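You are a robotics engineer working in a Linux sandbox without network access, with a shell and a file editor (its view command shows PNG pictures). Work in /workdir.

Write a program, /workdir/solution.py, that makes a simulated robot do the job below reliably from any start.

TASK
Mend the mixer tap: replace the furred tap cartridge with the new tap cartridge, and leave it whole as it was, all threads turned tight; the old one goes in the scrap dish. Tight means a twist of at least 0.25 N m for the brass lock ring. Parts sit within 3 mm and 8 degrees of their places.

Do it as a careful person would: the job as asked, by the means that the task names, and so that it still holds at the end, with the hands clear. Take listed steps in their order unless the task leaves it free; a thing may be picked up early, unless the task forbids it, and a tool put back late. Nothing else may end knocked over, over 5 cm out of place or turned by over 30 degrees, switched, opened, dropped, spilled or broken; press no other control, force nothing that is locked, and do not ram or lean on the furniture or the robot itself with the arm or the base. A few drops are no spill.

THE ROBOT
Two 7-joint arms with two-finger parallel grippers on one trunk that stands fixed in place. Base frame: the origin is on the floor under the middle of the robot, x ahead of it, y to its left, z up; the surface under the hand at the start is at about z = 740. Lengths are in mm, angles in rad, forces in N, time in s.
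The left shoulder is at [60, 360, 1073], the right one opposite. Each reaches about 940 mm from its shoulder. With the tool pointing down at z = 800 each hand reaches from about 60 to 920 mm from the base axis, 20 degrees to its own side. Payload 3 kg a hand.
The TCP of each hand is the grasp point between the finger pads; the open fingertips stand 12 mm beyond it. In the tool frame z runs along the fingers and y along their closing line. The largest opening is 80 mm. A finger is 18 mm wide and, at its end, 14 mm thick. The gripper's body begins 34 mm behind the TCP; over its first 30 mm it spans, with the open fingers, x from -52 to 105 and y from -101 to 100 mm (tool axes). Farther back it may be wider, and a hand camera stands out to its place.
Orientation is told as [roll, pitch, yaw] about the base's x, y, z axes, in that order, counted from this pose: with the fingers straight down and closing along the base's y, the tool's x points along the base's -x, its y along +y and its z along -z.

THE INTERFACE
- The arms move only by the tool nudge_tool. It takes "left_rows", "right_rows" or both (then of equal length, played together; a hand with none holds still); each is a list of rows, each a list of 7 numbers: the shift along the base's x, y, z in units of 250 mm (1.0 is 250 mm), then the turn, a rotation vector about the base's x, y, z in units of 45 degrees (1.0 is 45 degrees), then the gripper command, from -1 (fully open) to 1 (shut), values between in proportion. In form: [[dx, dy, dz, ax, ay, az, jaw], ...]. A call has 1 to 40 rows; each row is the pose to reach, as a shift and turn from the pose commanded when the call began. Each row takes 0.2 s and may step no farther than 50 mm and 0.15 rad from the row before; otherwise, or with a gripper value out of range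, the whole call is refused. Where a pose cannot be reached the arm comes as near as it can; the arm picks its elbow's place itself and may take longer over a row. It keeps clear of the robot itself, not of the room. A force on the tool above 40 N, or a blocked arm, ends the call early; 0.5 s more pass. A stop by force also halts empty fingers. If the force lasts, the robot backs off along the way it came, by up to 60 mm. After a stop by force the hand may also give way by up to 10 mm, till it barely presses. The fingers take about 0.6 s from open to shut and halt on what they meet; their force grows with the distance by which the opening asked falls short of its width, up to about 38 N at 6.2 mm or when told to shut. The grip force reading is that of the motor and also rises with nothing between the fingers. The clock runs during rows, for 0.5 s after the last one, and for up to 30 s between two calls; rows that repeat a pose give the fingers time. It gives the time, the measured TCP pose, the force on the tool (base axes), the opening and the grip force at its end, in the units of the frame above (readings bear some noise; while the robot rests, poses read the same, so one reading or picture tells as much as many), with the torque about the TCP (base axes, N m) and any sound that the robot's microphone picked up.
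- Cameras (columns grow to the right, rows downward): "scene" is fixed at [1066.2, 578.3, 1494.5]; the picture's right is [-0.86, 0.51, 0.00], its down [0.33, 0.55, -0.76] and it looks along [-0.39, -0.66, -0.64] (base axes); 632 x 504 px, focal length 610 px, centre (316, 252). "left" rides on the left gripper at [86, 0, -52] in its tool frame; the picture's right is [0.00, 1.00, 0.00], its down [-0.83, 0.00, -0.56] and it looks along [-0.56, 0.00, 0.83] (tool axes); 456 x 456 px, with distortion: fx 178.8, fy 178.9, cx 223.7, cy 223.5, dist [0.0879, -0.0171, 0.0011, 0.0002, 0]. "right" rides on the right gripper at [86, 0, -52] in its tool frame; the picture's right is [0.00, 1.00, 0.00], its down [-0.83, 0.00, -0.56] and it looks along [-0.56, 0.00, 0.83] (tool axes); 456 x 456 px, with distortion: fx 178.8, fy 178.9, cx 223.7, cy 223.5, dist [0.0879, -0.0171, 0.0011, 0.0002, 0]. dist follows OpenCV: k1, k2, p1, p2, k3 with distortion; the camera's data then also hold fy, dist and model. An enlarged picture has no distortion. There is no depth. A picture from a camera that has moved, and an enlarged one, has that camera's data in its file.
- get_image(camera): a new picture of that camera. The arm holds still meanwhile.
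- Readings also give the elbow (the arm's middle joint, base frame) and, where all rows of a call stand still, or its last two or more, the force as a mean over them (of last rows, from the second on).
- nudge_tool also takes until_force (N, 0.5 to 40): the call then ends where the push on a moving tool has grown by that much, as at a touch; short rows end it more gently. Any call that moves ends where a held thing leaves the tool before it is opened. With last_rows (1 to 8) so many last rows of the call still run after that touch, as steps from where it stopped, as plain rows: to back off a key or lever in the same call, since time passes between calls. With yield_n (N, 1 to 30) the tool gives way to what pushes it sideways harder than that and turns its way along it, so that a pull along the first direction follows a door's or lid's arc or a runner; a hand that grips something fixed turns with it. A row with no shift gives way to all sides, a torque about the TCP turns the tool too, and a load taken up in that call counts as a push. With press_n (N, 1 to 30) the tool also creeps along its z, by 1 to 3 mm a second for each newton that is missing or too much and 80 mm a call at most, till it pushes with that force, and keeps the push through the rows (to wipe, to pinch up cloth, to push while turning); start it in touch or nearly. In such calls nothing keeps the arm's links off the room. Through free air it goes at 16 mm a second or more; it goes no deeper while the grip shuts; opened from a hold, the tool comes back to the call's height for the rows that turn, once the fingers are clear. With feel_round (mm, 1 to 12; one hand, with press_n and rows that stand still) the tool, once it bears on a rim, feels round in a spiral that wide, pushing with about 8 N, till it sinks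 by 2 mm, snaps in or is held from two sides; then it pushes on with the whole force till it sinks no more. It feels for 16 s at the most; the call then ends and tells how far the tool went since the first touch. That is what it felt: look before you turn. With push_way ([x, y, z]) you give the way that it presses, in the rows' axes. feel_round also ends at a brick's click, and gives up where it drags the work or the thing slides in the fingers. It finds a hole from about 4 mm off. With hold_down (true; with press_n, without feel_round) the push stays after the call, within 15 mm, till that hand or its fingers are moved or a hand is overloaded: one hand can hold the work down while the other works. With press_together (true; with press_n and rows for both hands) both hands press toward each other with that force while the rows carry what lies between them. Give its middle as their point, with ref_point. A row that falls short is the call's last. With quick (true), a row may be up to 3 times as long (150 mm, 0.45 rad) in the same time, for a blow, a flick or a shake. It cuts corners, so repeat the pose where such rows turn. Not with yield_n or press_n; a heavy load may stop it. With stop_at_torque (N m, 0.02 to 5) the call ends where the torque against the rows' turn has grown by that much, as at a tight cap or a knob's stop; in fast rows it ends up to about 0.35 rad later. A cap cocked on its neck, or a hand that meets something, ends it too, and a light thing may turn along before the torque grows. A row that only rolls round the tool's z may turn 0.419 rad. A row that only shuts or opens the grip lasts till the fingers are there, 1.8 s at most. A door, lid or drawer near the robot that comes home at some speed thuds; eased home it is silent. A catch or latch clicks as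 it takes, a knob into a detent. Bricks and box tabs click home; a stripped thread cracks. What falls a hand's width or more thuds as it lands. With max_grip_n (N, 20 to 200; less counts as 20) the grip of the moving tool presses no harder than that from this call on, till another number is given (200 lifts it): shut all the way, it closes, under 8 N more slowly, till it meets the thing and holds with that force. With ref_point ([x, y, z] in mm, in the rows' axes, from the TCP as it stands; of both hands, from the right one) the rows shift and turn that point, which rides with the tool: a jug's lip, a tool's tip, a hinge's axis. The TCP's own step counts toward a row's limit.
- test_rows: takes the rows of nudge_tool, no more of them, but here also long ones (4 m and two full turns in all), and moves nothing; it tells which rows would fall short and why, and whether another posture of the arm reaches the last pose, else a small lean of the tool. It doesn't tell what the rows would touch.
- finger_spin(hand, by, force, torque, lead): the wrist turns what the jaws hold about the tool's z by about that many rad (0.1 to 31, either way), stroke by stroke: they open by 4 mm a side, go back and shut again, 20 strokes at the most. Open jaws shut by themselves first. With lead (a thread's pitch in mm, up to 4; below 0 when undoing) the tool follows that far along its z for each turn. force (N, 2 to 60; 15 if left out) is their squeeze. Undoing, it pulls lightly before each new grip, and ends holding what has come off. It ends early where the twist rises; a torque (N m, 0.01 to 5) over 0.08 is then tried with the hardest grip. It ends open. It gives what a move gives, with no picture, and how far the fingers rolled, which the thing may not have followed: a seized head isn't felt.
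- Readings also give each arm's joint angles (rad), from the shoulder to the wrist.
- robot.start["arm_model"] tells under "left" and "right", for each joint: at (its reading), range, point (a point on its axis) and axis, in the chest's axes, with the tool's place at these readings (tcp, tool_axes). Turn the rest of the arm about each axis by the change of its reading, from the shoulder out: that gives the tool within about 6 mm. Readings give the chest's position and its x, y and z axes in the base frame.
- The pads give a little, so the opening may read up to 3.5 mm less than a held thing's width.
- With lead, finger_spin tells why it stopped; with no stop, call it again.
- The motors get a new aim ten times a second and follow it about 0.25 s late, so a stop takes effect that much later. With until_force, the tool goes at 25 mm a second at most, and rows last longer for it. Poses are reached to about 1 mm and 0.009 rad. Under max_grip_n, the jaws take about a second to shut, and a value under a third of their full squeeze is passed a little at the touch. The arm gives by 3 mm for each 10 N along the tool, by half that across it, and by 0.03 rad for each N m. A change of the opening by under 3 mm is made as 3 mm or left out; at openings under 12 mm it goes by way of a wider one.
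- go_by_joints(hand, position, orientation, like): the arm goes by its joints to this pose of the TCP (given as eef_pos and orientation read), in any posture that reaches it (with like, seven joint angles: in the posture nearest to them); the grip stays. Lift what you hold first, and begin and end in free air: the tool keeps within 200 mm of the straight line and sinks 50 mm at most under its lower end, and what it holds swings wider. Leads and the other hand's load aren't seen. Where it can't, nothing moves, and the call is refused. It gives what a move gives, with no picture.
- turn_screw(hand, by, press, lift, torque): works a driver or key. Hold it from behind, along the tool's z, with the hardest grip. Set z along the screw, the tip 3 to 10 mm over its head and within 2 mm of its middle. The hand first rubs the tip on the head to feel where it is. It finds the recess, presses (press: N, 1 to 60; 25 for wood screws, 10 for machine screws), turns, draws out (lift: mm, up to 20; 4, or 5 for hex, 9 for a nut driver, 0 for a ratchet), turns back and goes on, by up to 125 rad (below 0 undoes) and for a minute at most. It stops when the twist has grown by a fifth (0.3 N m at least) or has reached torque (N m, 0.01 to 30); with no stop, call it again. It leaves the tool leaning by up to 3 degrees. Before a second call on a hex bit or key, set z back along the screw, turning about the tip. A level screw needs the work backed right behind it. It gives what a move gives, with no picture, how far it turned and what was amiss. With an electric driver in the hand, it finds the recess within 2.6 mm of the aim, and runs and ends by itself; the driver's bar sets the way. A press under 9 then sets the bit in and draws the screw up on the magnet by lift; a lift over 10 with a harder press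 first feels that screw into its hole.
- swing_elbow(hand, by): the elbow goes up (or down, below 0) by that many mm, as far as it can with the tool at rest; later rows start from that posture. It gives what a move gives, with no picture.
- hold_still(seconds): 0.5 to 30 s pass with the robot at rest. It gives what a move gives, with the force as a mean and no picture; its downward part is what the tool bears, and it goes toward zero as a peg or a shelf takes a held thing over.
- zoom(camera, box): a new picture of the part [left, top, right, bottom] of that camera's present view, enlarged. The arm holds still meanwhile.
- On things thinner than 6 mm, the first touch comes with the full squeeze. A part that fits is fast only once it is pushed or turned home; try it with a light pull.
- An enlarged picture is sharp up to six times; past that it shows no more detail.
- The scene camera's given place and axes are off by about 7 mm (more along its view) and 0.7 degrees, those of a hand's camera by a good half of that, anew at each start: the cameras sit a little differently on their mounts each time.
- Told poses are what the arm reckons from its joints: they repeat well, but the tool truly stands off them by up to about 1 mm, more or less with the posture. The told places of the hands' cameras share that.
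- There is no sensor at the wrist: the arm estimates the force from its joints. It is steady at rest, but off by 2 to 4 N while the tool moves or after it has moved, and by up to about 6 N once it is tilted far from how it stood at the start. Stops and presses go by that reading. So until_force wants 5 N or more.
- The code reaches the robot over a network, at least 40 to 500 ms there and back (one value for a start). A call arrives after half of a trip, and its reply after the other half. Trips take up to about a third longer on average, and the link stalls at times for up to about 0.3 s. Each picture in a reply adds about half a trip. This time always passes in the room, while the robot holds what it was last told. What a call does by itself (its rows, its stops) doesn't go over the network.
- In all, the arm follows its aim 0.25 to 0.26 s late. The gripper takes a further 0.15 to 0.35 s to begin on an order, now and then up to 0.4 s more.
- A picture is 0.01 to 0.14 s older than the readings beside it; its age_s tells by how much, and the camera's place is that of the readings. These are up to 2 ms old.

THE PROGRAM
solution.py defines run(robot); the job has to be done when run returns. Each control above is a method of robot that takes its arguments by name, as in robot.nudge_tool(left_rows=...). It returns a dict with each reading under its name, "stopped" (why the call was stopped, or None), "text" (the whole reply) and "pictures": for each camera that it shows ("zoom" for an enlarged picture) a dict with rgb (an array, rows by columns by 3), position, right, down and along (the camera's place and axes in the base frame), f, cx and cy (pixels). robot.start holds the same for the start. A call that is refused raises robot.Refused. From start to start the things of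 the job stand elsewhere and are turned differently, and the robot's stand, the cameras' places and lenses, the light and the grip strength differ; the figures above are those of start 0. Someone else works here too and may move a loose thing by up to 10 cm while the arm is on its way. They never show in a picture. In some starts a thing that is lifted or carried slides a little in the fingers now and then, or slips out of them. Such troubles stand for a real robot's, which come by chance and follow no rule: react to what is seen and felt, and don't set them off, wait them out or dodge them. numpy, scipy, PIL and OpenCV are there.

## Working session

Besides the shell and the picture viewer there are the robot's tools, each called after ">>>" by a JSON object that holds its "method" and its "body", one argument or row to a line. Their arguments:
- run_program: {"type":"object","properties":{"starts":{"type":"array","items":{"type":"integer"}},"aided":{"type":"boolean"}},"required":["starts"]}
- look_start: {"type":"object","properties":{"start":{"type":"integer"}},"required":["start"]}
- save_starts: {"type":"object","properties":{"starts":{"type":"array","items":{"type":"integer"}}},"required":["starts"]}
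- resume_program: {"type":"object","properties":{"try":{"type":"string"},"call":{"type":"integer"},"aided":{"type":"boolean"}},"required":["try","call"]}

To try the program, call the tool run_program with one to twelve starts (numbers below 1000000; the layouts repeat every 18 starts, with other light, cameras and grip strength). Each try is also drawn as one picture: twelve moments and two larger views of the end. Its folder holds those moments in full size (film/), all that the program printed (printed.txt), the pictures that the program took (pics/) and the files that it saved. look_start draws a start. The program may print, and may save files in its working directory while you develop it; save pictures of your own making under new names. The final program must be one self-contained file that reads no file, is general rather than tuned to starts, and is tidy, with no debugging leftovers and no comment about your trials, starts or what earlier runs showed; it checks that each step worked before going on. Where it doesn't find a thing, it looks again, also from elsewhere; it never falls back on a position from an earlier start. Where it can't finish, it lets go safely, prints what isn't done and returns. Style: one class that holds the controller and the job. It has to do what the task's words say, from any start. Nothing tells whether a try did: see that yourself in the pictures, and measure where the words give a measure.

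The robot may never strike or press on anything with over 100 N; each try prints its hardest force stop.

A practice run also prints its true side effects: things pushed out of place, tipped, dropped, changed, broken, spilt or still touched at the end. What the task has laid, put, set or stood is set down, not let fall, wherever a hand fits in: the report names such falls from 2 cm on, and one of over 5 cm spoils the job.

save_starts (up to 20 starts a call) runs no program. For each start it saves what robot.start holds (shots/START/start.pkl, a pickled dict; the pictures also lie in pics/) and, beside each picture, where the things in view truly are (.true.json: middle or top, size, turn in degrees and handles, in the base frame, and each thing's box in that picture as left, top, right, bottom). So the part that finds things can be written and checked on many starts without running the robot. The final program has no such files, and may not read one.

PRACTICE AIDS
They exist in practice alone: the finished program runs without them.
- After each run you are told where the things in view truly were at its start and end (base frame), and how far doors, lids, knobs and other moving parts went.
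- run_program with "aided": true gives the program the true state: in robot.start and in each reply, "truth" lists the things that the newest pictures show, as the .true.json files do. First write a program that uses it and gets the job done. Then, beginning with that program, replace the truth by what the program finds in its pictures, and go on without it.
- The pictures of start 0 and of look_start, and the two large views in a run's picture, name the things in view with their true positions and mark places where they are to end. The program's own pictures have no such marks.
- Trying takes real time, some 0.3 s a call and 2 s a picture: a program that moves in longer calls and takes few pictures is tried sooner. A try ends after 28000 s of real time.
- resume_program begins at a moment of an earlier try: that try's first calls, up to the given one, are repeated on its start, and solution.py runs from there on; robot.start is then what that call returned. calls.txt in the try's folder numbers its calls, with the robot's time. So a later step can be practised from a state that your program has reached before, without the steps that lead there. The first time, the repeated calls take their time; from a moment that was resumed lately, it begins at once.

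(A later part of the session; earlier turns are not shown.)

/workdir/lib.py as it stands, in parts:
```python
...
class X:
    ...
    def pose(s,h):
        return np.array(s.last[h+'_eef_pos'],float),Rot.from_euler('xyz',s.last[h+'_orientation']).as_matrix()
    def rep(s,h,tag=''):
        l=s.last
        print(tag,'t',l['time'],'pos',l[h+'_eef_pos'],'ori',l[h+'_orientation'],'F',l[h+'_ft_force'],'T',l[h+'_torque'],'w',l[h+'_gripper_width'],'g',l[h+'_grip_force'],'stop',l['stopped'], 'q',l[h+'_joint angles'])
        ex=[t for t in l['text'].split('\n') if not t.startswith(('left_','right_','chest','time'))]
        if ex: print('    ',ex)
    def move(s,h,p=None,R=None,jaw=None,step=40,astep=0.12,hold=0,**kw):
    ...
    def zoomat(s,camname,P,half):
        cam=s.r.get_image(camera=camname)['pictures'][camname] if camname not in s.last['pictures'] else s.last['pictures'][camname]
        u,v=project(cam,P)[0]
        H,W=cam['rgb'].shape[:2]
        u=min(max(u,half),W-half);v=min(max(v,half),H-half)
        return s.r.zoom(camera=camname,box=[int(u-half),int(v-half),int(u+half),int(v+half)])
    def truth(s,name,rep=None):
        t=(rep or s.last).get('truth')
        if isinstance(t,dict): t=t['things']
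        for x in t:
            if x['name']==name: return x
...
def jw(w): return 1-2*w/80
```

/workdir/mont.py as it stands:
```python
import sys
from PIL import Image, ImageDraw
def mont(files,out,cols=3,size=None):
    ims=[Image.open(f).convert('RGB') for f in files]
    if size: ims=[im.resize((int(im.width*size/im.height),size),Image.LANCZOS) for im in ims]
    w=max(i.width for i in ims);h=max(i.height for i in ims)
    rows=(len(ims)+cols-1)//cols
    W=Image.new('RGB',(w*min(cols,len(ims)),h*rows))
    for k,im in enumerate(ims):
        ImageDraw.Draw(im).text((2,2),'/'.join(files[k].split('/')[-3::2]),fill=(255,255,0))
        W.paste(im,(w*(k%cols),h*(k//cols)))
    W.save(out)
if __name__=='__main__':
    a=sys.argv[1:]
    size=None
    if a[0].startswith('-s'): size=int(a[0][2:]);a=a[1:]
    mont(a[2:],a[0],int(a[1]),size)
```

View /workdir/tmp/a.png

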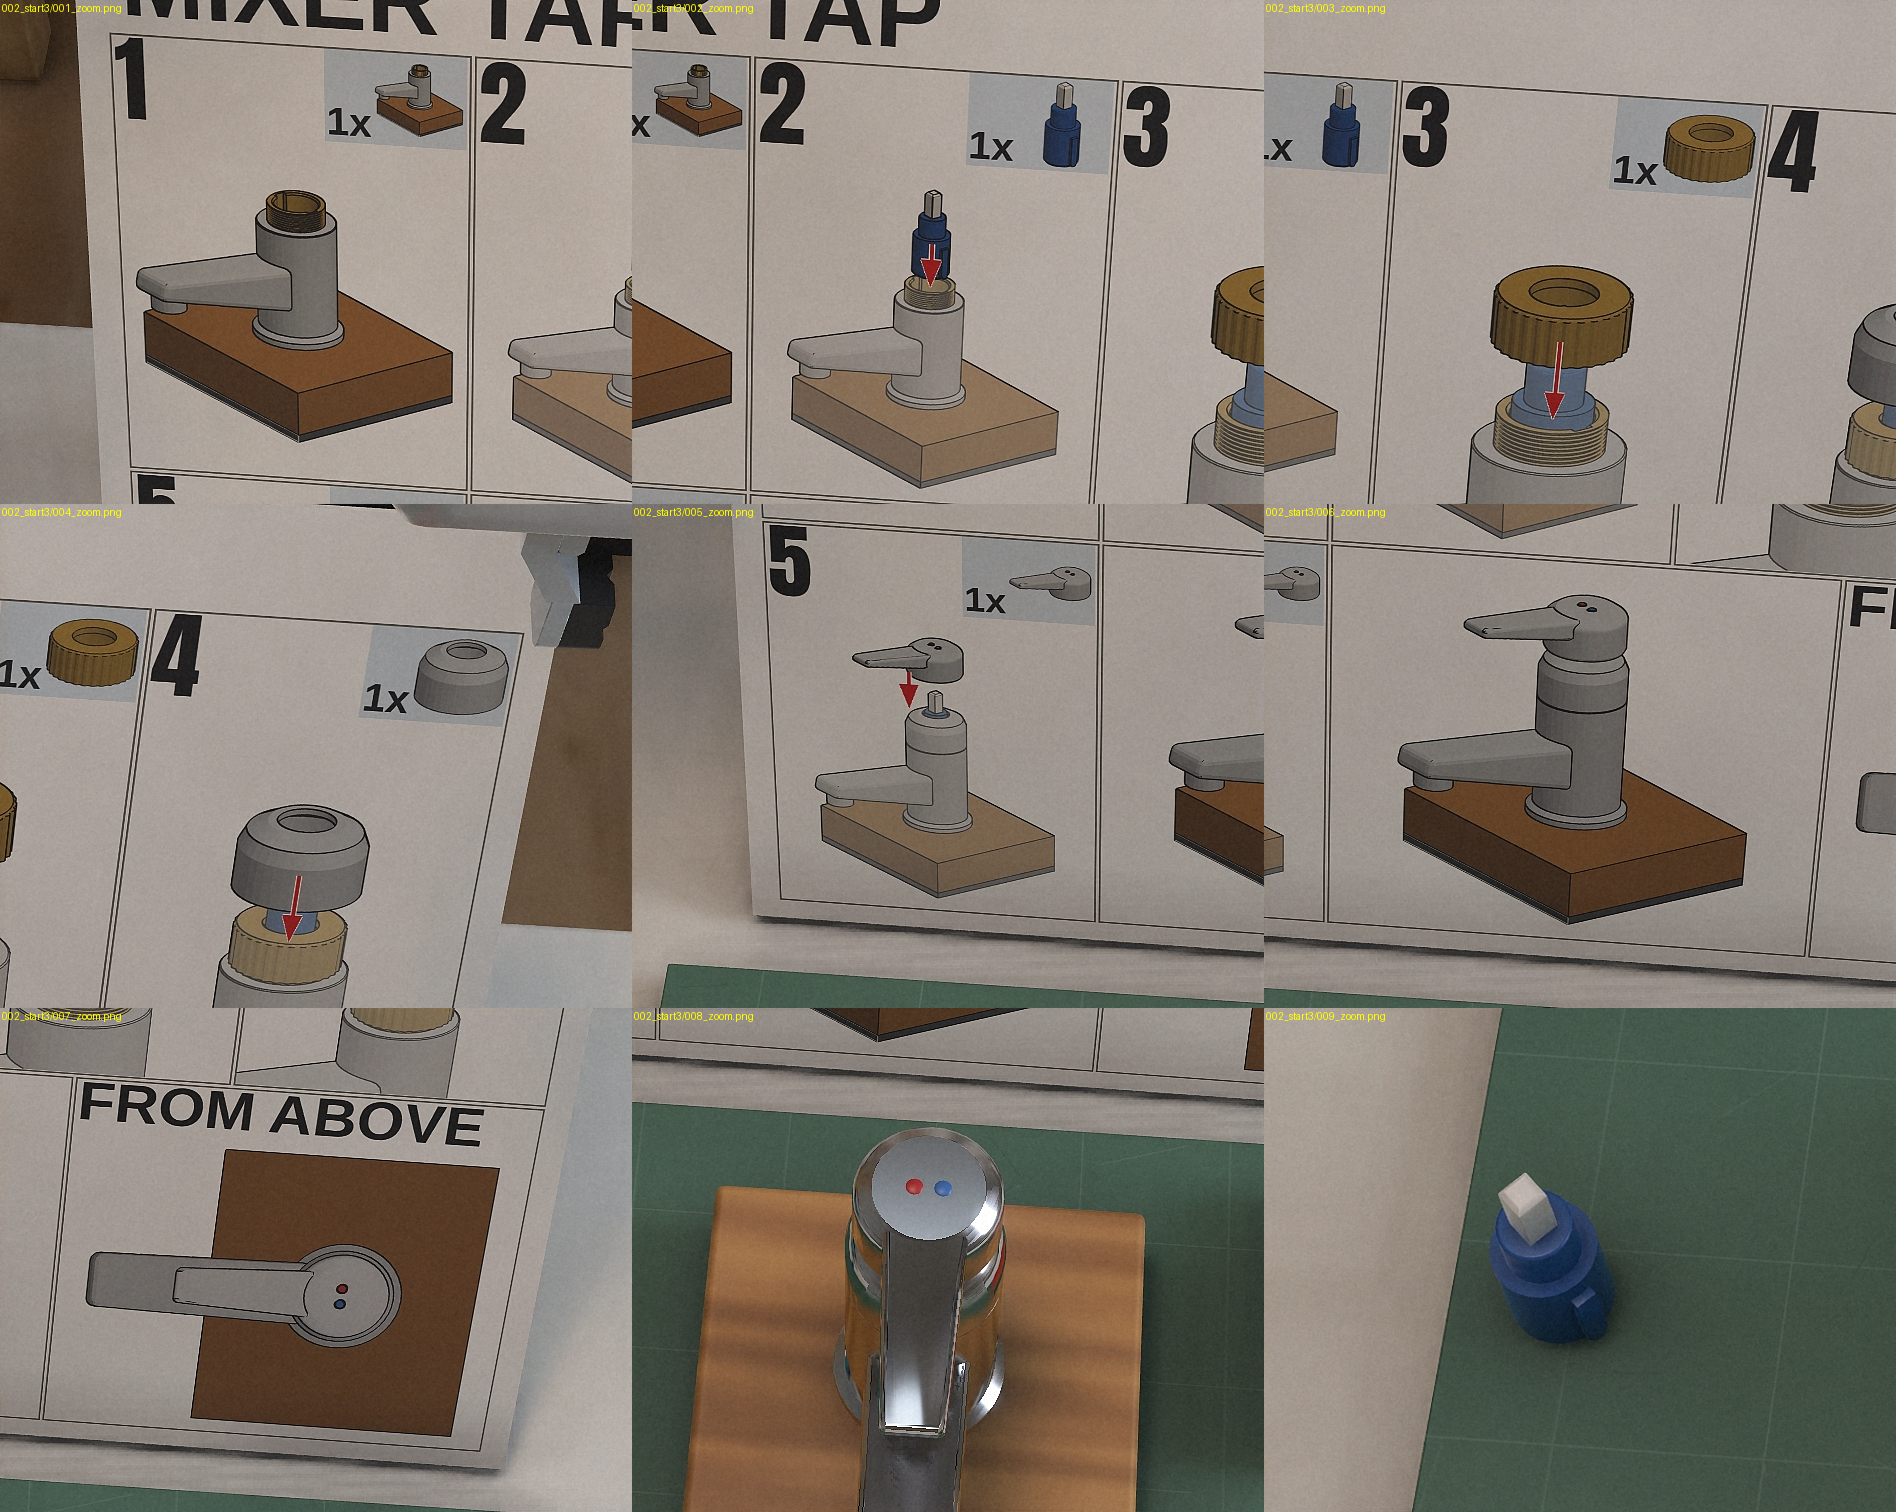

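View /workdir/tmp/b.png

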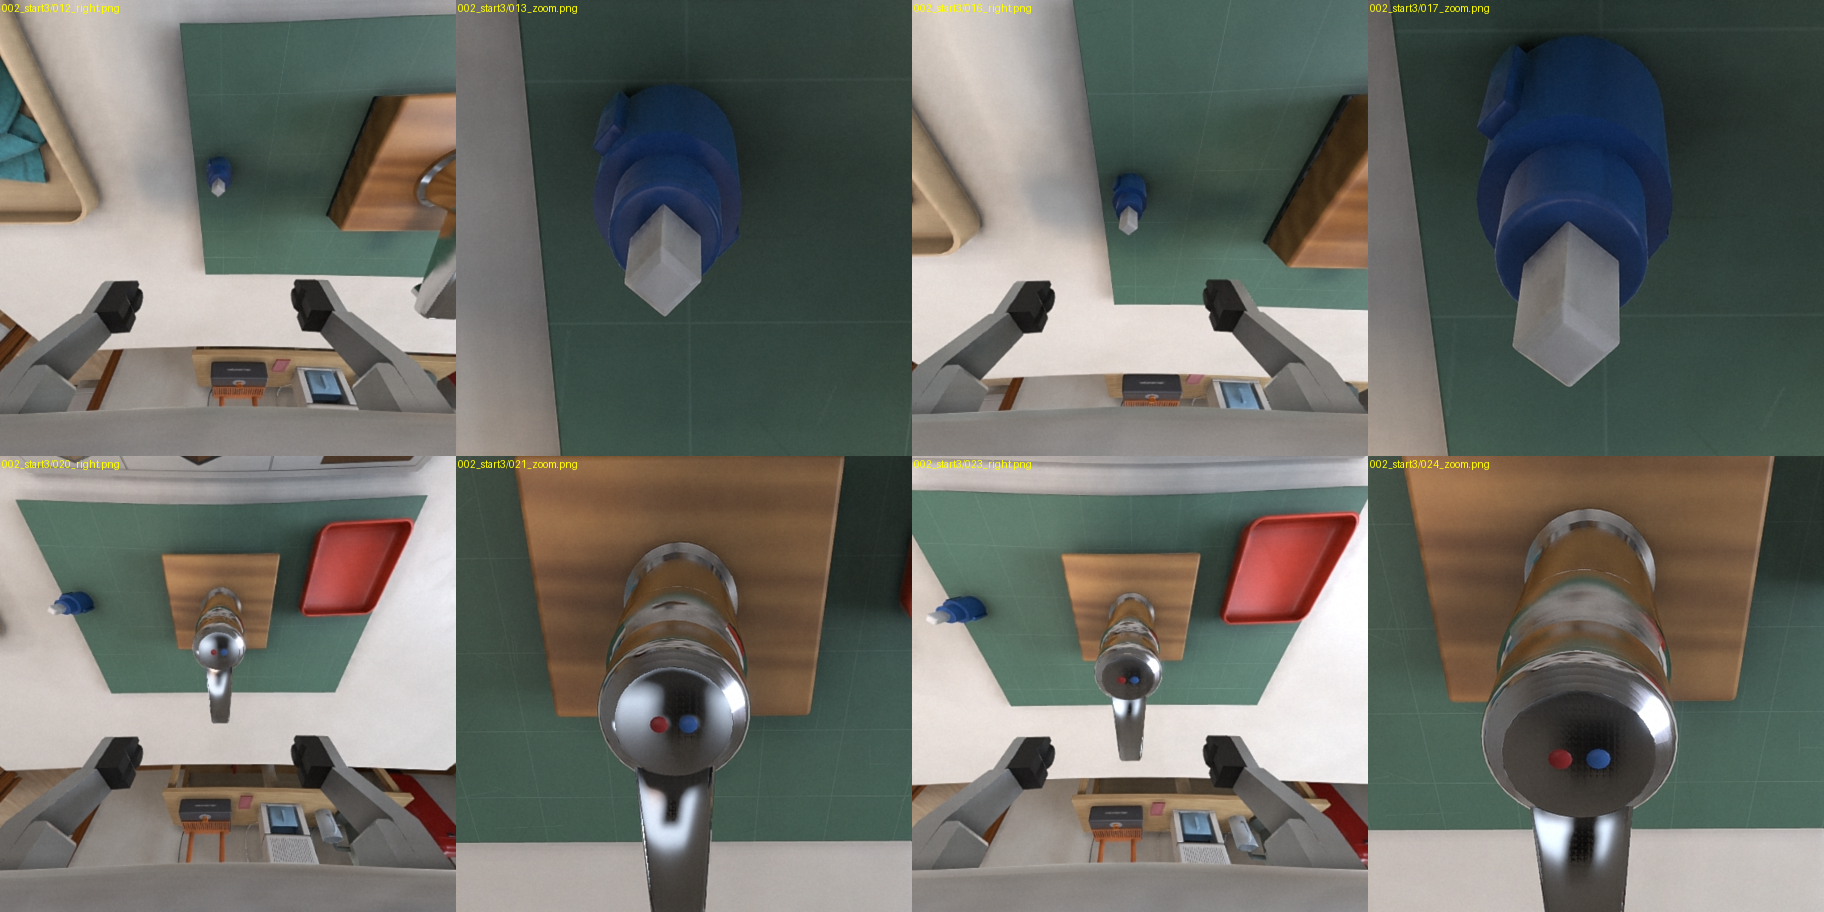

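```bash
cd /workdir; cat > e2.py <<'EOF'
def run(robot):
    x=X(robot)
    D=np.array(x.truth('chrome dome')['centre']);C=np.array(x.truth('new tap cartridge')['centre'])
    def tr():
        r=robot.get_image(camera='scene')
        for t in r['truth']:
            if t['name'] not in ('teal t-shirt','ironing tray','mixer tap leaflet','mixer scrap','scrap dish'): print('   ',t)
    def see(z=880):
        x.zoomat('scene',[D[0],D[1],z],42); tr()
    h='right'
    see()
    x.move(h,[D[0],D[1],1100])
    x.move(h,[D[0],D[1],950])
    x.move(h,[D[0],D[1],907],step=15)
    x.move(h,jaw=1,hold=5)
    see()
    for k in range(6):
        x.move(h,[D[0],D[1],909+3*k],hold=1)
    x.move(h,[D[0],D[1],960])
    see(900)
    x.zoomat('right',[D[0],D[1],940],80)
    x.move(h,[D[0]+60,D[1]-150,960])
    x.move(h,[D[0]+60,D[1]-150,790])
    x.move(h,[D[0]+60,D[1]-150,755],until_force=6)
    x.move(h,jaw=-1,hold=4)
    x.move(h,[D[0]+60,D[1]-150,960])
    see()
    x.move(h,[D[0],D[1],960])
    x.zoomat('right',[D[0],D[1],890],50)
    x.move(h,[D[0],D[1],876],step=15)
    x.move(h,jaw=1,hold=5)
    for k in range(6):
        x.move(h,[D[0],D[1],878+2*k],hold=1)
    see()
EOF
cat lib.py e2.py > solution.py
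```

```text
(no output)
```

>>> {"method": "run_program", "body": {
  "starts": [14],
  "aided": true
}}

```text
start 14: the program ran to its end; ended at 51 s after 43 calls; force stops 0; side effects: mixer dome is still touched; picture: runs/003_start14/film.png
truly, at the start (base frame, mm): new tap cartridge middle [653.0, -169.0, 783.0], turned -85.0 degrees; chrome dome middle [724.0, -60.0, 877.0], turned 90.0 degrees; tap lever middle [751.0, -60.0, 910.0], turned 90.0 degrees; mixer scrap top [689.0, 105.0, 756.0], turned 90.0 degrees; mixer tap leaflet middle [492.0, -85.0, 873.0], turned 87.0 degrees; scrap dish middle [689.0, 105.0, 763.0], turned 90.0 degrees; mixer tap body middle [751.0, -60.0, 813.0], turned 90.0 degrees; tap mending board middle [759.0, -60.0, 746.0], turned 90.0 degrees
truly, at the end (base frame, mm): new tap cartridge middle [653.0, -169.0, 783.0], turned -85.0 degrees; brass lock ring middle [724.0, -60.0, 873.0], turned 90.0 degrees; chrome dome middle [725.0, -60.0, 890.0], turned 90.0 degrees; tap lever middle [811.0, -210.0, 768.0], turned 90.0 degrees; furred tap cartridge middle [724.0, -60.0, 880.0], turned 90.0 degrees; mixer scrap top [689.0, 105.0, 756.0], turned 90.0 degrees; mixer tap body middle [752.0, -60.0, 813.0], turned 90.0 degrees; tap mending board middle [759.0, -60.0, 746.0], turned 90.0 degrees; scrap dish middle [689.0, 105.0, 763.0], turned 90.0 degrees; mixer tap leaflet middle [492.0, -85.0, 873.0], turned 87.0 degrees
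0.01, 0.11] w 46.9 g 35.2 stop None q [0.332, 0.78, 0.122, 1.415, -0.106, 0.953, 0.483]
     ["right joints allow a turn about the tool's z of: [1.92, -4.538]"]
move t 44.6 pos [723.6, -60.6, 876.5] ori [-0.002, 0.002, -0.004] F [0.6, 1.9, -8.7] T [-0.28, -0.01, 0.12] w 46.9 g 35.1 stop None q [0.332, 0.78, 0.122, 1.417, -0.106, 0.953, 0.483]
     ["right joints allow a turn about the tool's z of: [1.92, -4.538]"]
move t 45.8 pos [723.6, -60.6, 876.6] ori [-0.002, 0.002, -0.004] F [0.5, 2.1, -14.7] T [-0.27, -0.01, 0.11] w 46.9 g 35.2 stop None q [0.332, 0.78, 0.122, 1.417, -0.106, 0.953, 0.483]
     ["right joints allow a turn about the tool's z of: [1.92, -4.538]"]
move t 47.0 pos [724.0, -59.9, 887.6] ori [-0.002, -0.004, -0.004] F [-4.8, -3.8, -2.9] T [-0.19, 0.22, 0.24] w 46.9 g 34.9 stop None q [0.332, 0.764, 0.122, 1.414, -0.106, 0.965, 0.483]
     ["right joints allow a turn about the tool's z of: [1.92, -4.538]", 'heard: pop']
move t 48.1 pos [724.1, -59.9, 887.7] ori [0.0, -0.004, -0.004] F [-5.0, -2.7, -5.9] T [-0.16, 0.17, 0.22] w 46.9 g 34.5 stop None q [0.332, 0.764, 0.122, 1.414, -0.105, 0.967, 0.483]
     ["right joints allow a turn about the tool's z of: [1.745, -4.538]"]
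move t 49.3 pos [724.4, -60.0, 889.9] ori [0.0, -0.004, -0.004] F [-5.6, -2.5, -5.7] T [-0.12, 0.08, 0.16] w 46.9 g 34.9 stop None q [0.332, 0.763, 0.122, 1.414, -0.105, 0.97, 0.483]
     ["right joints allow a turn about the tool's z of: [1.745, -4.538]"]
    {'name': 'new tap cartridge', 'centre': [653.0, -169.0, 783.0], 'size': [29.0, 25.0, 62.0], 'yaw': -85.0, 'tilt': 0, 'foot_top_z': [752.0, 814.0]}
    {'name': 'brass lock ring', 'centre': [724.0, -60.0, 873.0], 'size': [41.0, 40.0, 17.0], 'yaw': 90.0, 'tilt': 0, 'foot_top_z': [865.0, 882.0]}
    {'name': 'chrome dome', 'centre': [725.0, -60.0, 890.0], 'size': [47.0, 47.0, 27.0], 'yaw': 90.0, 'tilt': 0, 'foot_top_z': [876.0, 904.0]}
    {'name': 'tap lever', 'centre': [811.0, -210.0, 768.0], 'size': [43.0, 96.0, 32.0], 'yaw': 90.0, 'tilt': 0, 'foot_top_z': [752.0, 784.0]}
    {'name': 'furred tap cartridge', 'centre': [724.0, -60.0, 880.0], 'size': [29.0, 25.0, 62.0], 'yaw': 90.0, 'tilt': 0, 'foot_top_z': [849.0, 911.0]}
    {'name': 'mixer tap body', 'centre': [752.0, -60.0, 813.0], 'size': [140.0, 175.0, 123.0], 'yaw': 90.0, 'tilt': 0, 'foot_top_z': [752.0, 875.0]}
    {'name': 'tap mending board', 'centre': [759.0, -60.0, 746.0], 'size': [460.0, 280.0, 12.0], 'yaw': 90.0, 'tilt': 0, 'foot_top_z': [740.0, 752.0]}
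```

```bash
cd /workdir; R=runs/003_start14; grep -v "joints allow a turn about the tool's z of: \[[-0-9., ]*\]\"\]" $R/printed.txt | grep -v "'name'" | cut -c1-170; python3 mont.py tmp/a.png 4 $R/pics/*zoom.png; cat $R/calls.txt | tr '\n' ';'
```

```text
move t 3.8 pos [723.5, -60.3, 1099.9] ori [0.0, 0.0, -0.002] F [-1.3, 1.0, -1.3] T [-0.11, -0.24, 0.15] w 79.9 g 0.1 stop None q [0.314, 0.613, 0.171, 1.121, -0.099, 1.41
move t 5.5 pos [723.4, -60.4, 950.5] ori [0.0, 0.0, -0.002] F [-0.2, 1.1, -1.7] T [-0.28, -0.02, 0.22] w 79.9 g 0.0 stop None q [0.307, 0.686, 0.157, 1.384, -0.112, 1.08,
move t 7.7 pos [723.5, -60.1, 906.7] ori [0.0, 0.0, -0.002] F [-0.1, -0.4, -1.0] T [-0.07, 0.15, 0.15] w 79.9 g 0.1 stop None q [0.311, 0.738, 0.148, 1.41, -0.119, 1.002,
move t 10.3 pos [723.6, -60.2, 906.7] ori [0.0, 0.002, -0.002] F [-3.0, -2.4, -0.3] T [-0.03, 0.13, 0.15] w 42.2 g 34.4 stop None q [0.312, 0.74, 0.148, 1.408, -0.119, 1.
move t 12.8 pos [723.6, -60.2, 906.7] ori [0.0, 0.002, -0.002] F [0.4, -0.2, -5.7] T [-0.03, 0.14, 0.14] w 42.2 g 34.3 stop None q [0.311, 0.738, 0.148, 1.408, -0.119, 1.
move t 14.1 pos [723.6, -60.2, 906.7] ori [0.0, 0.002, -0.002] F [0.6, 0.3, -13.9] T [-0.02, 0.12, 0.13] w 42.2 g 34.0 stop None q [0.311, 0.738, 0.148, 1.41, -0.119, 1.0
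move t 16.1 pos [723.4, -59.8, 913.9] ori [-0.002, 0.002, -0.002] F [-0.3, 0.1, -1.1] T [-0.2, 0.04, 0.07] w 42.2 g 34.5 stop None q [0.312, 0.73, 0.15, 1.405, -0.119, 1.
     ["right joints allow a turn about the tool's z of: [1.745, -4.538]", 'heard: pop']
move t 18.1 pos [723.2, -59.6, 917.3] ori [-0.002, 0.002, -0.002] F [-0.2, 1.1, -1.9] T [-0.28, 0.1, 0.06] w 42.2 g 34.7 stop None q [0.312, 0.726, 0.15, 1.403, -0.117, 1
move t 19.4 pos [723.2, -59.6, 921.4] ori [-0.002, 0.002, -0.002] F [-1.0, 0.9, -2.0] T [-0.26, -0.05, 0.01] w 42.2 g 34.3 stop None q [0.312, 0.721, 0.15, 1.401, -0.117,
move t 20.6 pos [723.2, -59.7, 924.1] ori [-0.002, 0.002, -0.002] F [-0.4, 1.0, -2.0] T [-0.23, 0.01, 0.03] w 42.2 g 34.2 stop None q [0.312, 0.717, 0.152, 1.4, -0.115, 1
move t 21.6 pos [723.4, -59.9, 959.5] ori [-0.002, 0.003, -0.002] F [-0.2, -0.7, -2.7] T [0.07, -0.01, 0.25] w 42.2 g 34.0 stop None q [0.311, 0.677, 0.154, 1.372, -0.108
move t 25.5 pos [783.5, -209.2, 960.2] ori [0.0, 0.002, -0.002] F [-1.6, 0.5, -1.2] T [-0.14, -0.03, 0.02] w 42.2 g 34.5 stop None q [0.126, 0.717, 0.112, 1.3, -0.08, 1.1
move t 27.4 pos [783.8, -209.8, 790.3] ori [0.0, 0.0, -0.002] F [-0.7, 2.0, -1.8] T [-0.4, 0.02, 0.06] w 42.2 g 34.2 stop None q [0.14, 0.967, 0.089, 1.318, -0.098, 0.862
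move t 29.7 pos [784.1, -209.9, 764.0] ori [-0.002, 0.002, -0.002] F [-0.7, 1.9, -0.6] T [-0.31, -0.02, 0.2] w 42.2 g 34.4 stop stopped in row 1 (right hand): the force o
     ["right joints allow a turn about the tool's z of: [2.094, -4.189]", "stopped in row 1 (right hand): the force on the tool changed by as much as was asked; the comma
move t 31.9 pos [784.0, -209.9, 764.0] ori [-0.002, 0.0, -0.002] F [-0.6, 2.1, -0.8] T [-0.32, -0.03, 0.2] w 79.9 g 0.1 stop None q [0.143, 1.019, 0.084, 1.292, -0.098, 0
move t 33.7 pos [783.2, -209.6, 959.5] ori [0.0, 0.002, -0.002] F [-0.4, 1.6, -1.8] T [-0.41, -0.11, 0.0] w 79.9 g 0.1 stop None q [0.134, 0.714, 0.099, 1.306, -0.073, 1.
move t 36.8 pos [723.9, -60.4, 959.5] ori [-0.003, 0.0, -0.003] F [-0.7, 0.4, -1.4] T [-0.23, -0.1, 0.24] w 79.9 g 0.1 stop None q [0.326, 0.677, 0.133, 1.372, -0.098, 1.
move t 39.7 pos [723.6, -59.7, 876.3] ori [0.0, 0.0, -0.002] F [-0.4, 1.5, 0.5] T [-0.27, 0.03, 0.11] w 79.9 g 0.2 stop None q [0.332, 0.782, 0.122, 1.414, -0.106, 0.953,
move t 42.1 pos [723.6, -60.6, 876.5] ori [-0.002, 0.0, -0.004] F [0.0, 1.1, -1.1] T [-0.28, 0.0, 0.11] w 46.9 g 34.9 stop None q [0.332, 0.782, 0.122, 1.415, -0.106, 0.9
move t 43.3 pos [723.6, -60.6, 876.5] ori [-0.002, 0.0, -0.004] F [0.3, 1.5, -3.5] T [-0.28, 0.01, 0.11] w 46.9 g 35.2 stop None q [0.332, 0.78, 0.122, 1.415, -0.106, 0.9
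move t 44.6 pos [723.6, -60.6, 876.5] ori [-0.002, 0.002, -0.004] F [0.6, 1.9, -8.7] T [-0.28, -0.01, 0.12] w 46.9 g 35.1 stop None q [0.332, 0.78, 0.122, 1.417, -0.106, 
move t 45.8 pos [723.6, -60.6, 876.6] ori [-0.002, 0.002, -0.004] F [0.5, 2.1, -14.7] T [-0.27, -0.01, 0.11] w 46.9 g 35.2 stop None q [0.332, 0.78, 0.122, 1.417, -0.106,
move t 47.0 pos [724.0, -59.9, 887.6] ori [-0.002, -0.004, -0.004] F [-4.8, -3.8, -2.9] T [-0.19, 0.22, 0.24] w 46.9 g 34.9 stop None q [0.332, 0.764, 0.122, 1.414, -0.10
     ["right joints allow a turn about the tool's z of: [1.92, -4.538]", 'heard: pop']
move t 48.1 pos [724.1, -59.9, 887.7] ori [0.0, -0.004, -0.004] F [-5.0, -2.7, -5.9] T [-0.16, 0.17, 0.22] w 46.9 g 34.5 stop None q [0.332, 0.764, 0.122, 1.414, -0.105, 
move t 49.3 pos [724.4, -60.0, 889.9] ori [0.0, -0.004, -0.004] F [-5.6, -2.5, -5.7] T [-0.12, 0.08, 0.16] w 46.9 g 34.9 stop None q [0.332, 0.763, 0.122, 1.414, -0.105, 
1 0.2 s zoom;2 0.7 s get_image;3 3.8 s nudge_tool;4 5.5 s nudge_tool;5 7.7 s nudge_tool;6 10.3 s nudge_tool;7 10.6 s get_image;8 11.1 s zoom;9 11.5 s get_image;10 12.8 s nudge_tool;11 14.1 s nudge_tool;12 16.1 s nudge_tool;13 18.1 s nudge_tool;14 19.4 s nudge_tool;15 20.6 s nudge_tool;16 21.6 s nudge_tool;17 21.9 s get_image;18 22.3 s zoom;19 22.7 s get_image;20 23.2 s get_image;21 23.6 s zoom;22 25.5 s nudge_tool;23 27.4 s nudge_tool;24 29.7 s nudge_tool;25 31.9 s nudge_tool;26 33.7 s nudge_tool;27 34.0 s get_image;28 34.4 s zoom;29 34.8 s get_image;30 36.8 s nudge_tool;31 37.1 s get_image;32 37.5 s zoom;33 39.7 s nudge_tool;34 42.1 s nudge_tool;35 43.3 s nudge_tool;36 44.6 s nudge_tool;37 45.8 s nudge_tool;38 47.0 s nudge_tool;39 48.1 s nudge_tool;40 49.3 s nudge_tool;41 49.6 s get_image;42 50.1 s zoom;43 50.5 s get_image;
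```

View /workdir/tmp/a.png

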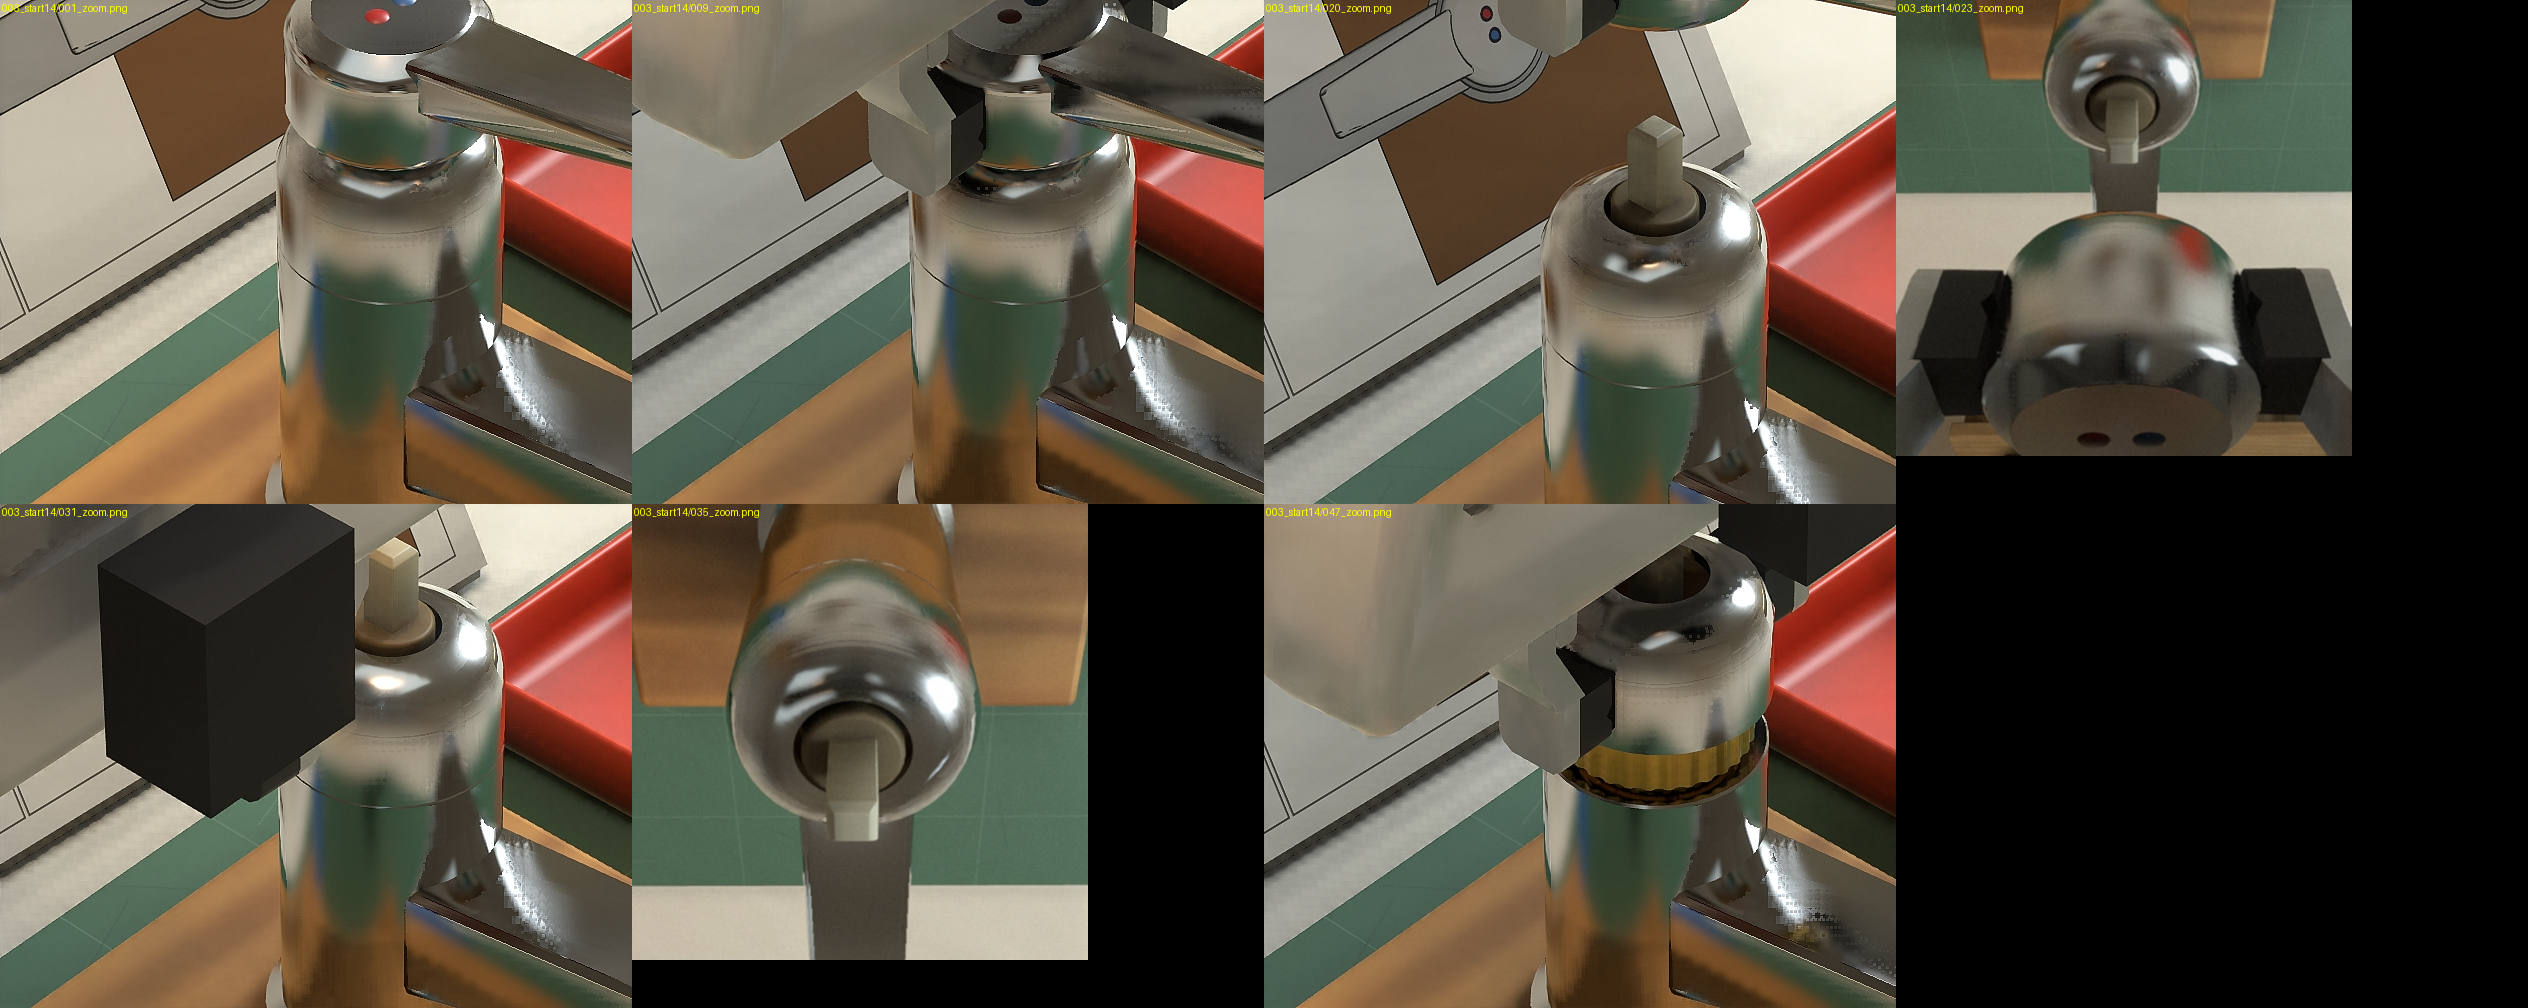

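```bash
cd /workdir; sed -i "s/if not t.startswith(('left_','right_','chest','time'))/if not t.startswith(('left_','right_','chest','time','right joints','left joints'))/; s/, 'q',l\[h+'_joint angles'\])/)/" lib.py
cat > e3.py <<'EOF'
def run(robot):
    x=X(robot)
    D=np.array([724,-60,877.])
    def tr():
        r=robot.get_image(camera='scene')
        for t in r['truth']:
            if t['name'] not in ('teal t-shirt','ironing tray','mixer tap leaflet','mixer scrap','scrap dish','tap mending board'): print('   ',t['name'],t['centre'],t['yaw'],t['tilt'],t['foot_top_z'])
    def see(z=880):
        x.zoomat('scene',[D[0],D[1],z],42); tr()
    h='right'
    x.last=robot.hold_still(seconds=0.5); x.cmd[h]=(x.pose(h)[0],np.eye(3)); x.jaw[h]=1
    x.move(h,[D[0],D[1],960])
    x.zoomat('right',[D[0],D[1],940],80)
    x.move(h,[D[0]+0,D[1]-150,960])
    x.move(h,[D[0]+0,D[1]-150,790])
    x.move(h,[D[0]+0,D[1]-150,755],until_force=6)
    x.move(h,jaw=-1,hold=4)
    x.move(h,[D[0]+0,D[1]-150,960])
    x.move(h,[D[0],D[1],960])
    see()
    x.zoomat('right',[D[0],D[1],890],50)
    x.move(h,[D[0],D[1],878],step=15,jaw=jw(56))
    for k in range(5):
        x.last=robot.finger_spin(hand=h,by=-6.28,force=30,lead=-1.5,torque=1.0); x.rep(h,'spin')
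        see()
EOF
cat lib.py e3.py > solution.py
```

```text
(no output)
```

>>> {"method": "resume_program", "body": {
  "try": "003_start14",
  "call": 43,
  "aided": true
}}

```text
start 14: the program ran to its end; ended at 239 s after 36 calls; force stops 0; side effects: none; picture: runs/004_start14/film.png
truly, at the start (base frame, mm): new tap cartridge middle [653.0, -169.0, 783.0], turned -85.0 degrees; chrome dome middle [724.0, -60.0, 877.0], turned 90.0 degrees; tap lever middle [751.0, -60.0, 910.0], turned 90.0 degrees; mixer scrap top [689.0, 105.0, 756.0], turned 90.0 degrees; mixer tap leaflet middle [492.0, -85.0, 873.0], turned 87.0 degrees; scrap dish middle [689.0, 105.0, 763.0], turned 90.0 degrees; mixer tap body middle [751.0, -60.0, 813.0], turned 90.0 degrees; tap mending board middle [759.0, -60.0, 746.0], turned 90.0 degrees
truly, at the end (base frame, mm): new tap cartridge middle [653.0, -169.0, 783.0], turned -85.0 degrees; brass lock ring middle [722.0, -63.0, 878.0], turned -47.0 degrees; chrome dome middle [724.0, -209.0, 765.0], turned 90.0 degrees; tap lever middle [811.0, -210.0, 768.0], turned 90.0 degrees; furred tap cartridge middle [722.0, -63.0, 880.0], turned 92.0 degrees; mixer scrap top [689.0, 105.0, 756.0], turned 90.0 degrees; mixer tap body middle [749.0, -63.0, 813.0], turned 92.0 degrees; tap mending board middle [759.0, -60.0, 746.0], turned 90.0 degrees; scrap dish middle [689.0, 105.0, 763.0], turned 90.0 degrees; mixer tap leaflet middle [492.0, -85.0, 873.0], turned 87.0 degrees
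 911.0]
    mixer tap body [752.0, -60.0, 813.0] 90.0 0 [752.0, 875.0]
spin t 133.2 pos [724.3, -60.2, 880.6] ori [-0.002, -0.003, 3.138] F [-1.4, 0.2, -0.9] T [-0.16, -0.21, 0.1] w 61.7 g 0.1 stop None
     ['fingers rolled: -6.283', 'strokes: 3']
    new tap cartridge [653.0, -169.0, 783.0] -85.0 0 [752.0, 814.0]
    brass lock ring [724.0, -60.0, 876.0] 90.0 0 [868.0, 885.0]
    chrome dome [723.0, -209.0, 765.0] 90.0 0 [752.0, 779.0]
    tap lever [811.0, -210.0, 768.0] 90.0 0 [752.0, 784.0]
    furred tap cartridge [724.0, -60.0, 880.0] 90.0 0 [849.0, 911.0]
    mixer tap body [752.0, -60.0, 813.0] 90.0 0 [752.0, 875.0]
spin t 169.9 pos [724.0, -60.4, 881.9] ori [0.008, -0.009, 3.136] F [-0.1, 0.0, -1.3] T [-0.11, -0.11, 0.01] w 61.7 g 0.1 stop None
     ['fingers rolled: -6.283', 'strokes: 3']
    new tap cartridge [653.0, -169.0, 783.0] -85.0 0 [752.0, 814.0]
    brass lock ring [724.0, -60.0, 878.0] 89.0 0 [869.0, 886.0]
    chrome dome [723.0, -209.0, 765.0] 90.0 0 [752.0, 779.0]
    tap lever [811.0, -210.0, 768.0] 90.0 0 [752.0, 784.0]
    furred tap cartridge [724.0, -60.0, 880.0] 90.0 0 [849.0, 911.0]
    mixer tap body [752.0, -60.0, 813.0] 90.0 0 [752.0, 875.0]
spin t 215.8 pos [719.6, -58.3, 883.1] ori [0.012, 0.002, 2.276] F [-0.8, 0.6, -1.5] T [-0.03, -0.25, 0.12] w 61.4 g 0.0 stop it turns too hard, or the strokes slip, at about 0.81 N m
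     ['fingers rolled: -4.974', 'strokes: 4', 'stopped: it turns too hard, or the strokes slip, at about 0.81 N m']
    new tap cartridge [653.0, -169.0, 783.0] -85.0 0 [752.0, 814.0]
    brass lock ring [722.0, -61.0, 878.0] -38.0 0 [869.0, 886.0]
    chrome dome [723.0, -209.0, 765.0] 90.0 0 [752.0, 779.0]
    tap lever [811.0, -210.0, 768.0] 90.0 0 [752.0, 784.0]
    furred tap cartridge [722.0, -61.0, 880.0] 90.0 0 [849.0, 911.0]
    mixer tap body [750.0, -61.0, 813.0] 90.0 0 [752.0, 875.0]
spin t 238.0 pos [693.5, -54.3, 882.9] ori [-0.003, -0.019, 2.733] F [-1.0, 0.6, -2.5] T [-0.1, -0.12, 0.39] w 0.0 g 23.5 stop the grip shut on nothing
     ['fingers rolled: -0.716', 'strokes: 1', 'stopped: the grip shut on nothing']
    new tap cartridge [653.0, -169.0, 783.0] -85.0 0 [752.0, 814.0]
    brass lock ring [722.0, -63.0, 878.0] -47.0 0 [869.0, 886.0]
    chrome dome [724.0, -209.0, 765.0] 90.0 0 [752.0, 779.0]
    tap lever [811.0, -210.0, 768.0] 90.0 0 [752.0, 784.0]
    furred tap cartridge [722.0, -63.0, 880.0] 92.0 0 [849.0, 911.0]
    mixer tap body [749.0, -63.0, 813.0] 92.0 0 [752.0, 875.0]
```

```bash
cd /workdir; R=runs/004_start14; cat $R/printed.txt | grep -v "new tap\|chrome\|lever" | cut -c1-200; python3 mont.py -s400 tmp/a.png 4 $R/pics/*zoom.png; cat $R/calls.txt | tr '\n' ';'
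```

```text
move t 53.3 pos [723.2, -60.4, 958.3] ori [-0.002, 0.0, -0.003] F [0.3, 1.1, -3.1] T [-0.2, 0.05, -0.02] w 46.9 g 35.1 stop None
move t 55.8 pos [722.6, -209.2, 957.9] ori [0.0, 0.0, -0.002] F [-1.9, 2.0, -0.4] T [-0.25, -0.15, 0.31] w 46.9 g 35.2 stop None
move t 57.6 pos [723.5, -209.8, 788.1] ori [-0.002, 0.0, -0.002] F [-0.7, 1.7, -2.4] T [-0.44, -0.11, 0.13] w 46.9 g 34.7 stop None
move t 59.8 pos [722.7, -210.2, 764.5] ori [-0.002, 0.002, -0.002] F [-0.5, 2.4, -3.2] T [-0.38, -0.13, 0.16] w 46.9 g 34.9 stop stopped in row 1 (right hand): the force on the tool changed by as much
     ["stopped in row 1 (right hand): the force on the tool changed by as much as was asked; the commanded pose now lies on the row's line, as far along as the tool got"]
move t 62.0 pos [723.3, -209.9, 764.6] ori [-0.002, 0.002, -0.002] F [-0.7, 2.2, -3.3] T [-0.4, -0.15, 0.11] w 79.9 g 0.0 stop None
move t 63.8 pos [724.9, -209.8, 960.1] ori [-0.002, 0.0, -0.003] F [-0.2, 1.4, -1.3] T [-0.21, -0.01, 0.09] w 79.9 g 0.1 stop None
move t 65.6 pos [724.4, -59.5, 959.2] ori [-0.003, 0.002, -0.002] F [0.5, 1.2, -0.3] T [-0.24, 0.19, 0.16] w 79.9 g 0.1 stop None
    brass lock ring [724.0, -60.0, 873.0] 90.0 0 [865.0, 882.0]
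    furred tap cartridge [724.0, -60.0, 880.0] 90.0 0 [849.0, 911.0]
    mixer tap body [752.0, -60.0, 813.0] 90.0 0 [752.0, 875.0]
move t 70.0 pos [725.0, -59.7, 877.8] ori [-0.003, 0.0, -0.003] F [-1.1, 2.3, -1.8] T [-0.63, 0.05, 0.23] w 56.1 g 0.0 stop None
spin t 96.1 pos [724.4, -60.3, 879.4] ori [-0.005, 0.002, 3.14] F [-0.2, 1.8, -1.1] T [-0.3, 0.17, 0.14] w 61.7 g 0.1 stop None
     ['fingers rolled: -6.283', 'strokes: 3']
    brass lock ring [724.0, -60.0, 875.0] 90.0 0 [866.0, 883.0]
    furred tap cartridge [724.0, -60.0, 880.0] 90.0 0 [849.0, 911.0]
    mixer tap body [752.0, -60.0, 813.0] 90.0 0 [752.0, 875.0]
spin t 133.2 pos [724.3, -60.2, 880.6] ori [-0.002, -0.003, 3.138] F [-1.4, 0.2, -0.9] T [-0.16, -0.21, 0.1] w 61.7 g 0.1 stop None
     ['fingers rolled: -6.283', 'strokes: 3']
    brass lock ring [724.0, -60.0, 876.0] 90.0 0 [868.0, 885.0]
    furred tap cartridge [724.0, -60.0, 880.0] 90.0 0 [849.0, 911.0]
    mixer tap body [752.0, -60.0, 813.0] 90.0 0 [752.0, 875.0]
spin t 169.9 pos [724.0, -60.4, 881.9] ori [0.008, -0.009, 3.136] F [-0.1, 0.0, -1.3] T [-0.11, -0.11, 0.01] w 61.7 g 0.1 stop None
     ['fingers rolled: -6.283', 'strokes: 3']
    brass lock ring [724.0, -60.0, 878.0] 89.0 0 [869.0, 886.0]
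    furred tap cartridge [724.0, -60.0, 880.0] 90.0 0 [849.0, 911.0]
    mixer tap body [752.0, -60.0, 813.0] 90.0 0 [752.0, 875.0]
spin t 215.8 pos [719.6, -58.3, 883.1] ori [0.012, 0.002, 2.276] F [-0.8, 0.6, -1.5] T [-0.03, -0.25, 0.12] w 61.4 g 0.0 stop it turns too hard, or the strokes slip, at about 0.81 N m
     ['fingers rolled: -4.974', 'strokes: 4', 'stopped: it turns too hard, or the strokes slip, at about 0.81 N m']
    brass lock ring [722.0, -61.0, 878.0] -38.0 0 [869.0, 886.0]
    furred tap cartridge [722.0, -61.0, 880.0] 90.0 0 [849.0, 911.0]
    mixer tap body [750.0, -61.0, 813.0] 90.0 0 [752.0, 875.0]
spin t 238.0 pos [693.5, -54.3, 882.9] ori [-0.003, -0.019, 2.733] F [-1.0, 0.6, -2.5] T [-0.1, -0.12, 0.39] w 0.0 g 23.5 stop the grip shut on nothing
     ['fingers rolled: -0.716', 'strokes: 1', 'stopped: the grip shut on nothing']
    brass lock ring [722.0, -63.0, 878.0] -47.0 0 [869.0, 886.0]
    furred tap cartridge [722.0, -63.0, 880.0] 92.0 0 [849.0, 911.0]
    mixer tap body [749.0, -63.0, 813.0] 92.0 0 [752.0, 875.0]
1 0.2 s zoom;2 0.7 s get_image;3 3.8 s nudge_tool;4 5.5 s nudge_tool;5 7.7 s nudge_tool;6 10.3 s nudge_tool;7 10.6 s get_image;8 11.1 s zoom;9 11.5 s get_image;10 12.8 s nudge_tool;11 14.1 s nudge_tool;12 16.1 s nudge_tool;13 18.1 s nudge_tool;14 19.4 s nudge_tool;15 20.6 s nudge_tool;16 21.6 s nudge_tool;17 21.9 s get_image;18 22.3 s zoom;19 22.7 s get_image;20 23.2 s get_image;21 23.6 s zoom;22 25.5 s nudge_tool;23 27.4 s nudge_tool;24 29.7 s nudge_tool;25 31.9 s nudge_tool;26 33.7 s nudge_tool;27 34.0 s get_image;28 34.4 s zoom;29 34.8 s get_image;30 36.8 s nudge_tool;31 37.1 s get_image;32 37.5 s zoom;33 39.7 s nudge_tool;34 42.1 s nudge_tool;35 43.3 s nudge_tool;36 44.6 s nudge_tool;37 45.8 s nudge_tool;38 47.0 s nudge_tool;39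 48.1 s nudge_tool;40 49.3 s nudge_tool;41 49.6 s get_image;42 50.1 s zoom;43 50.5 s get_image;44 52.0 s hold_still;45 53.3 s nudge_tool;46 53.6 s get_image;47 54.0 s zoom;48 55.8 s nudge_tool;49 57.6 s nudge_tool;50 59.8 s nudge_tool;51 62.0 s nudge_tool;52 63.8 s nudge_tool;53 65.6 s nudge_tool;54 65.8 s get_image;55 66.3 s zoom;56 66.9 s get_image;57 67.3 s get_image;58 67.8 s zoom;59 70.0 s nudge_tool;60 96.1 s finger_spin;61 96.4 s get_image;62 96.9 s zoom;63 97.4 s get_image;64 133.2 s finger_spin;65 133.5 s get_image;66 134.0 s zoom;67 134.4 s get_image;68 169.9 s finger_spin;69 170.2 s get_image;70 170.7 s zoom;71 171.1 s get_image;72 215.8 s finger_spin;73 216.2 s get_image;74 216.6 s zoom;75 217.1 s get_image;76 238.0 s finger_spin;77 238.2 s get_image;78 238.7 s zoom;79 239.1 s get_image;
```

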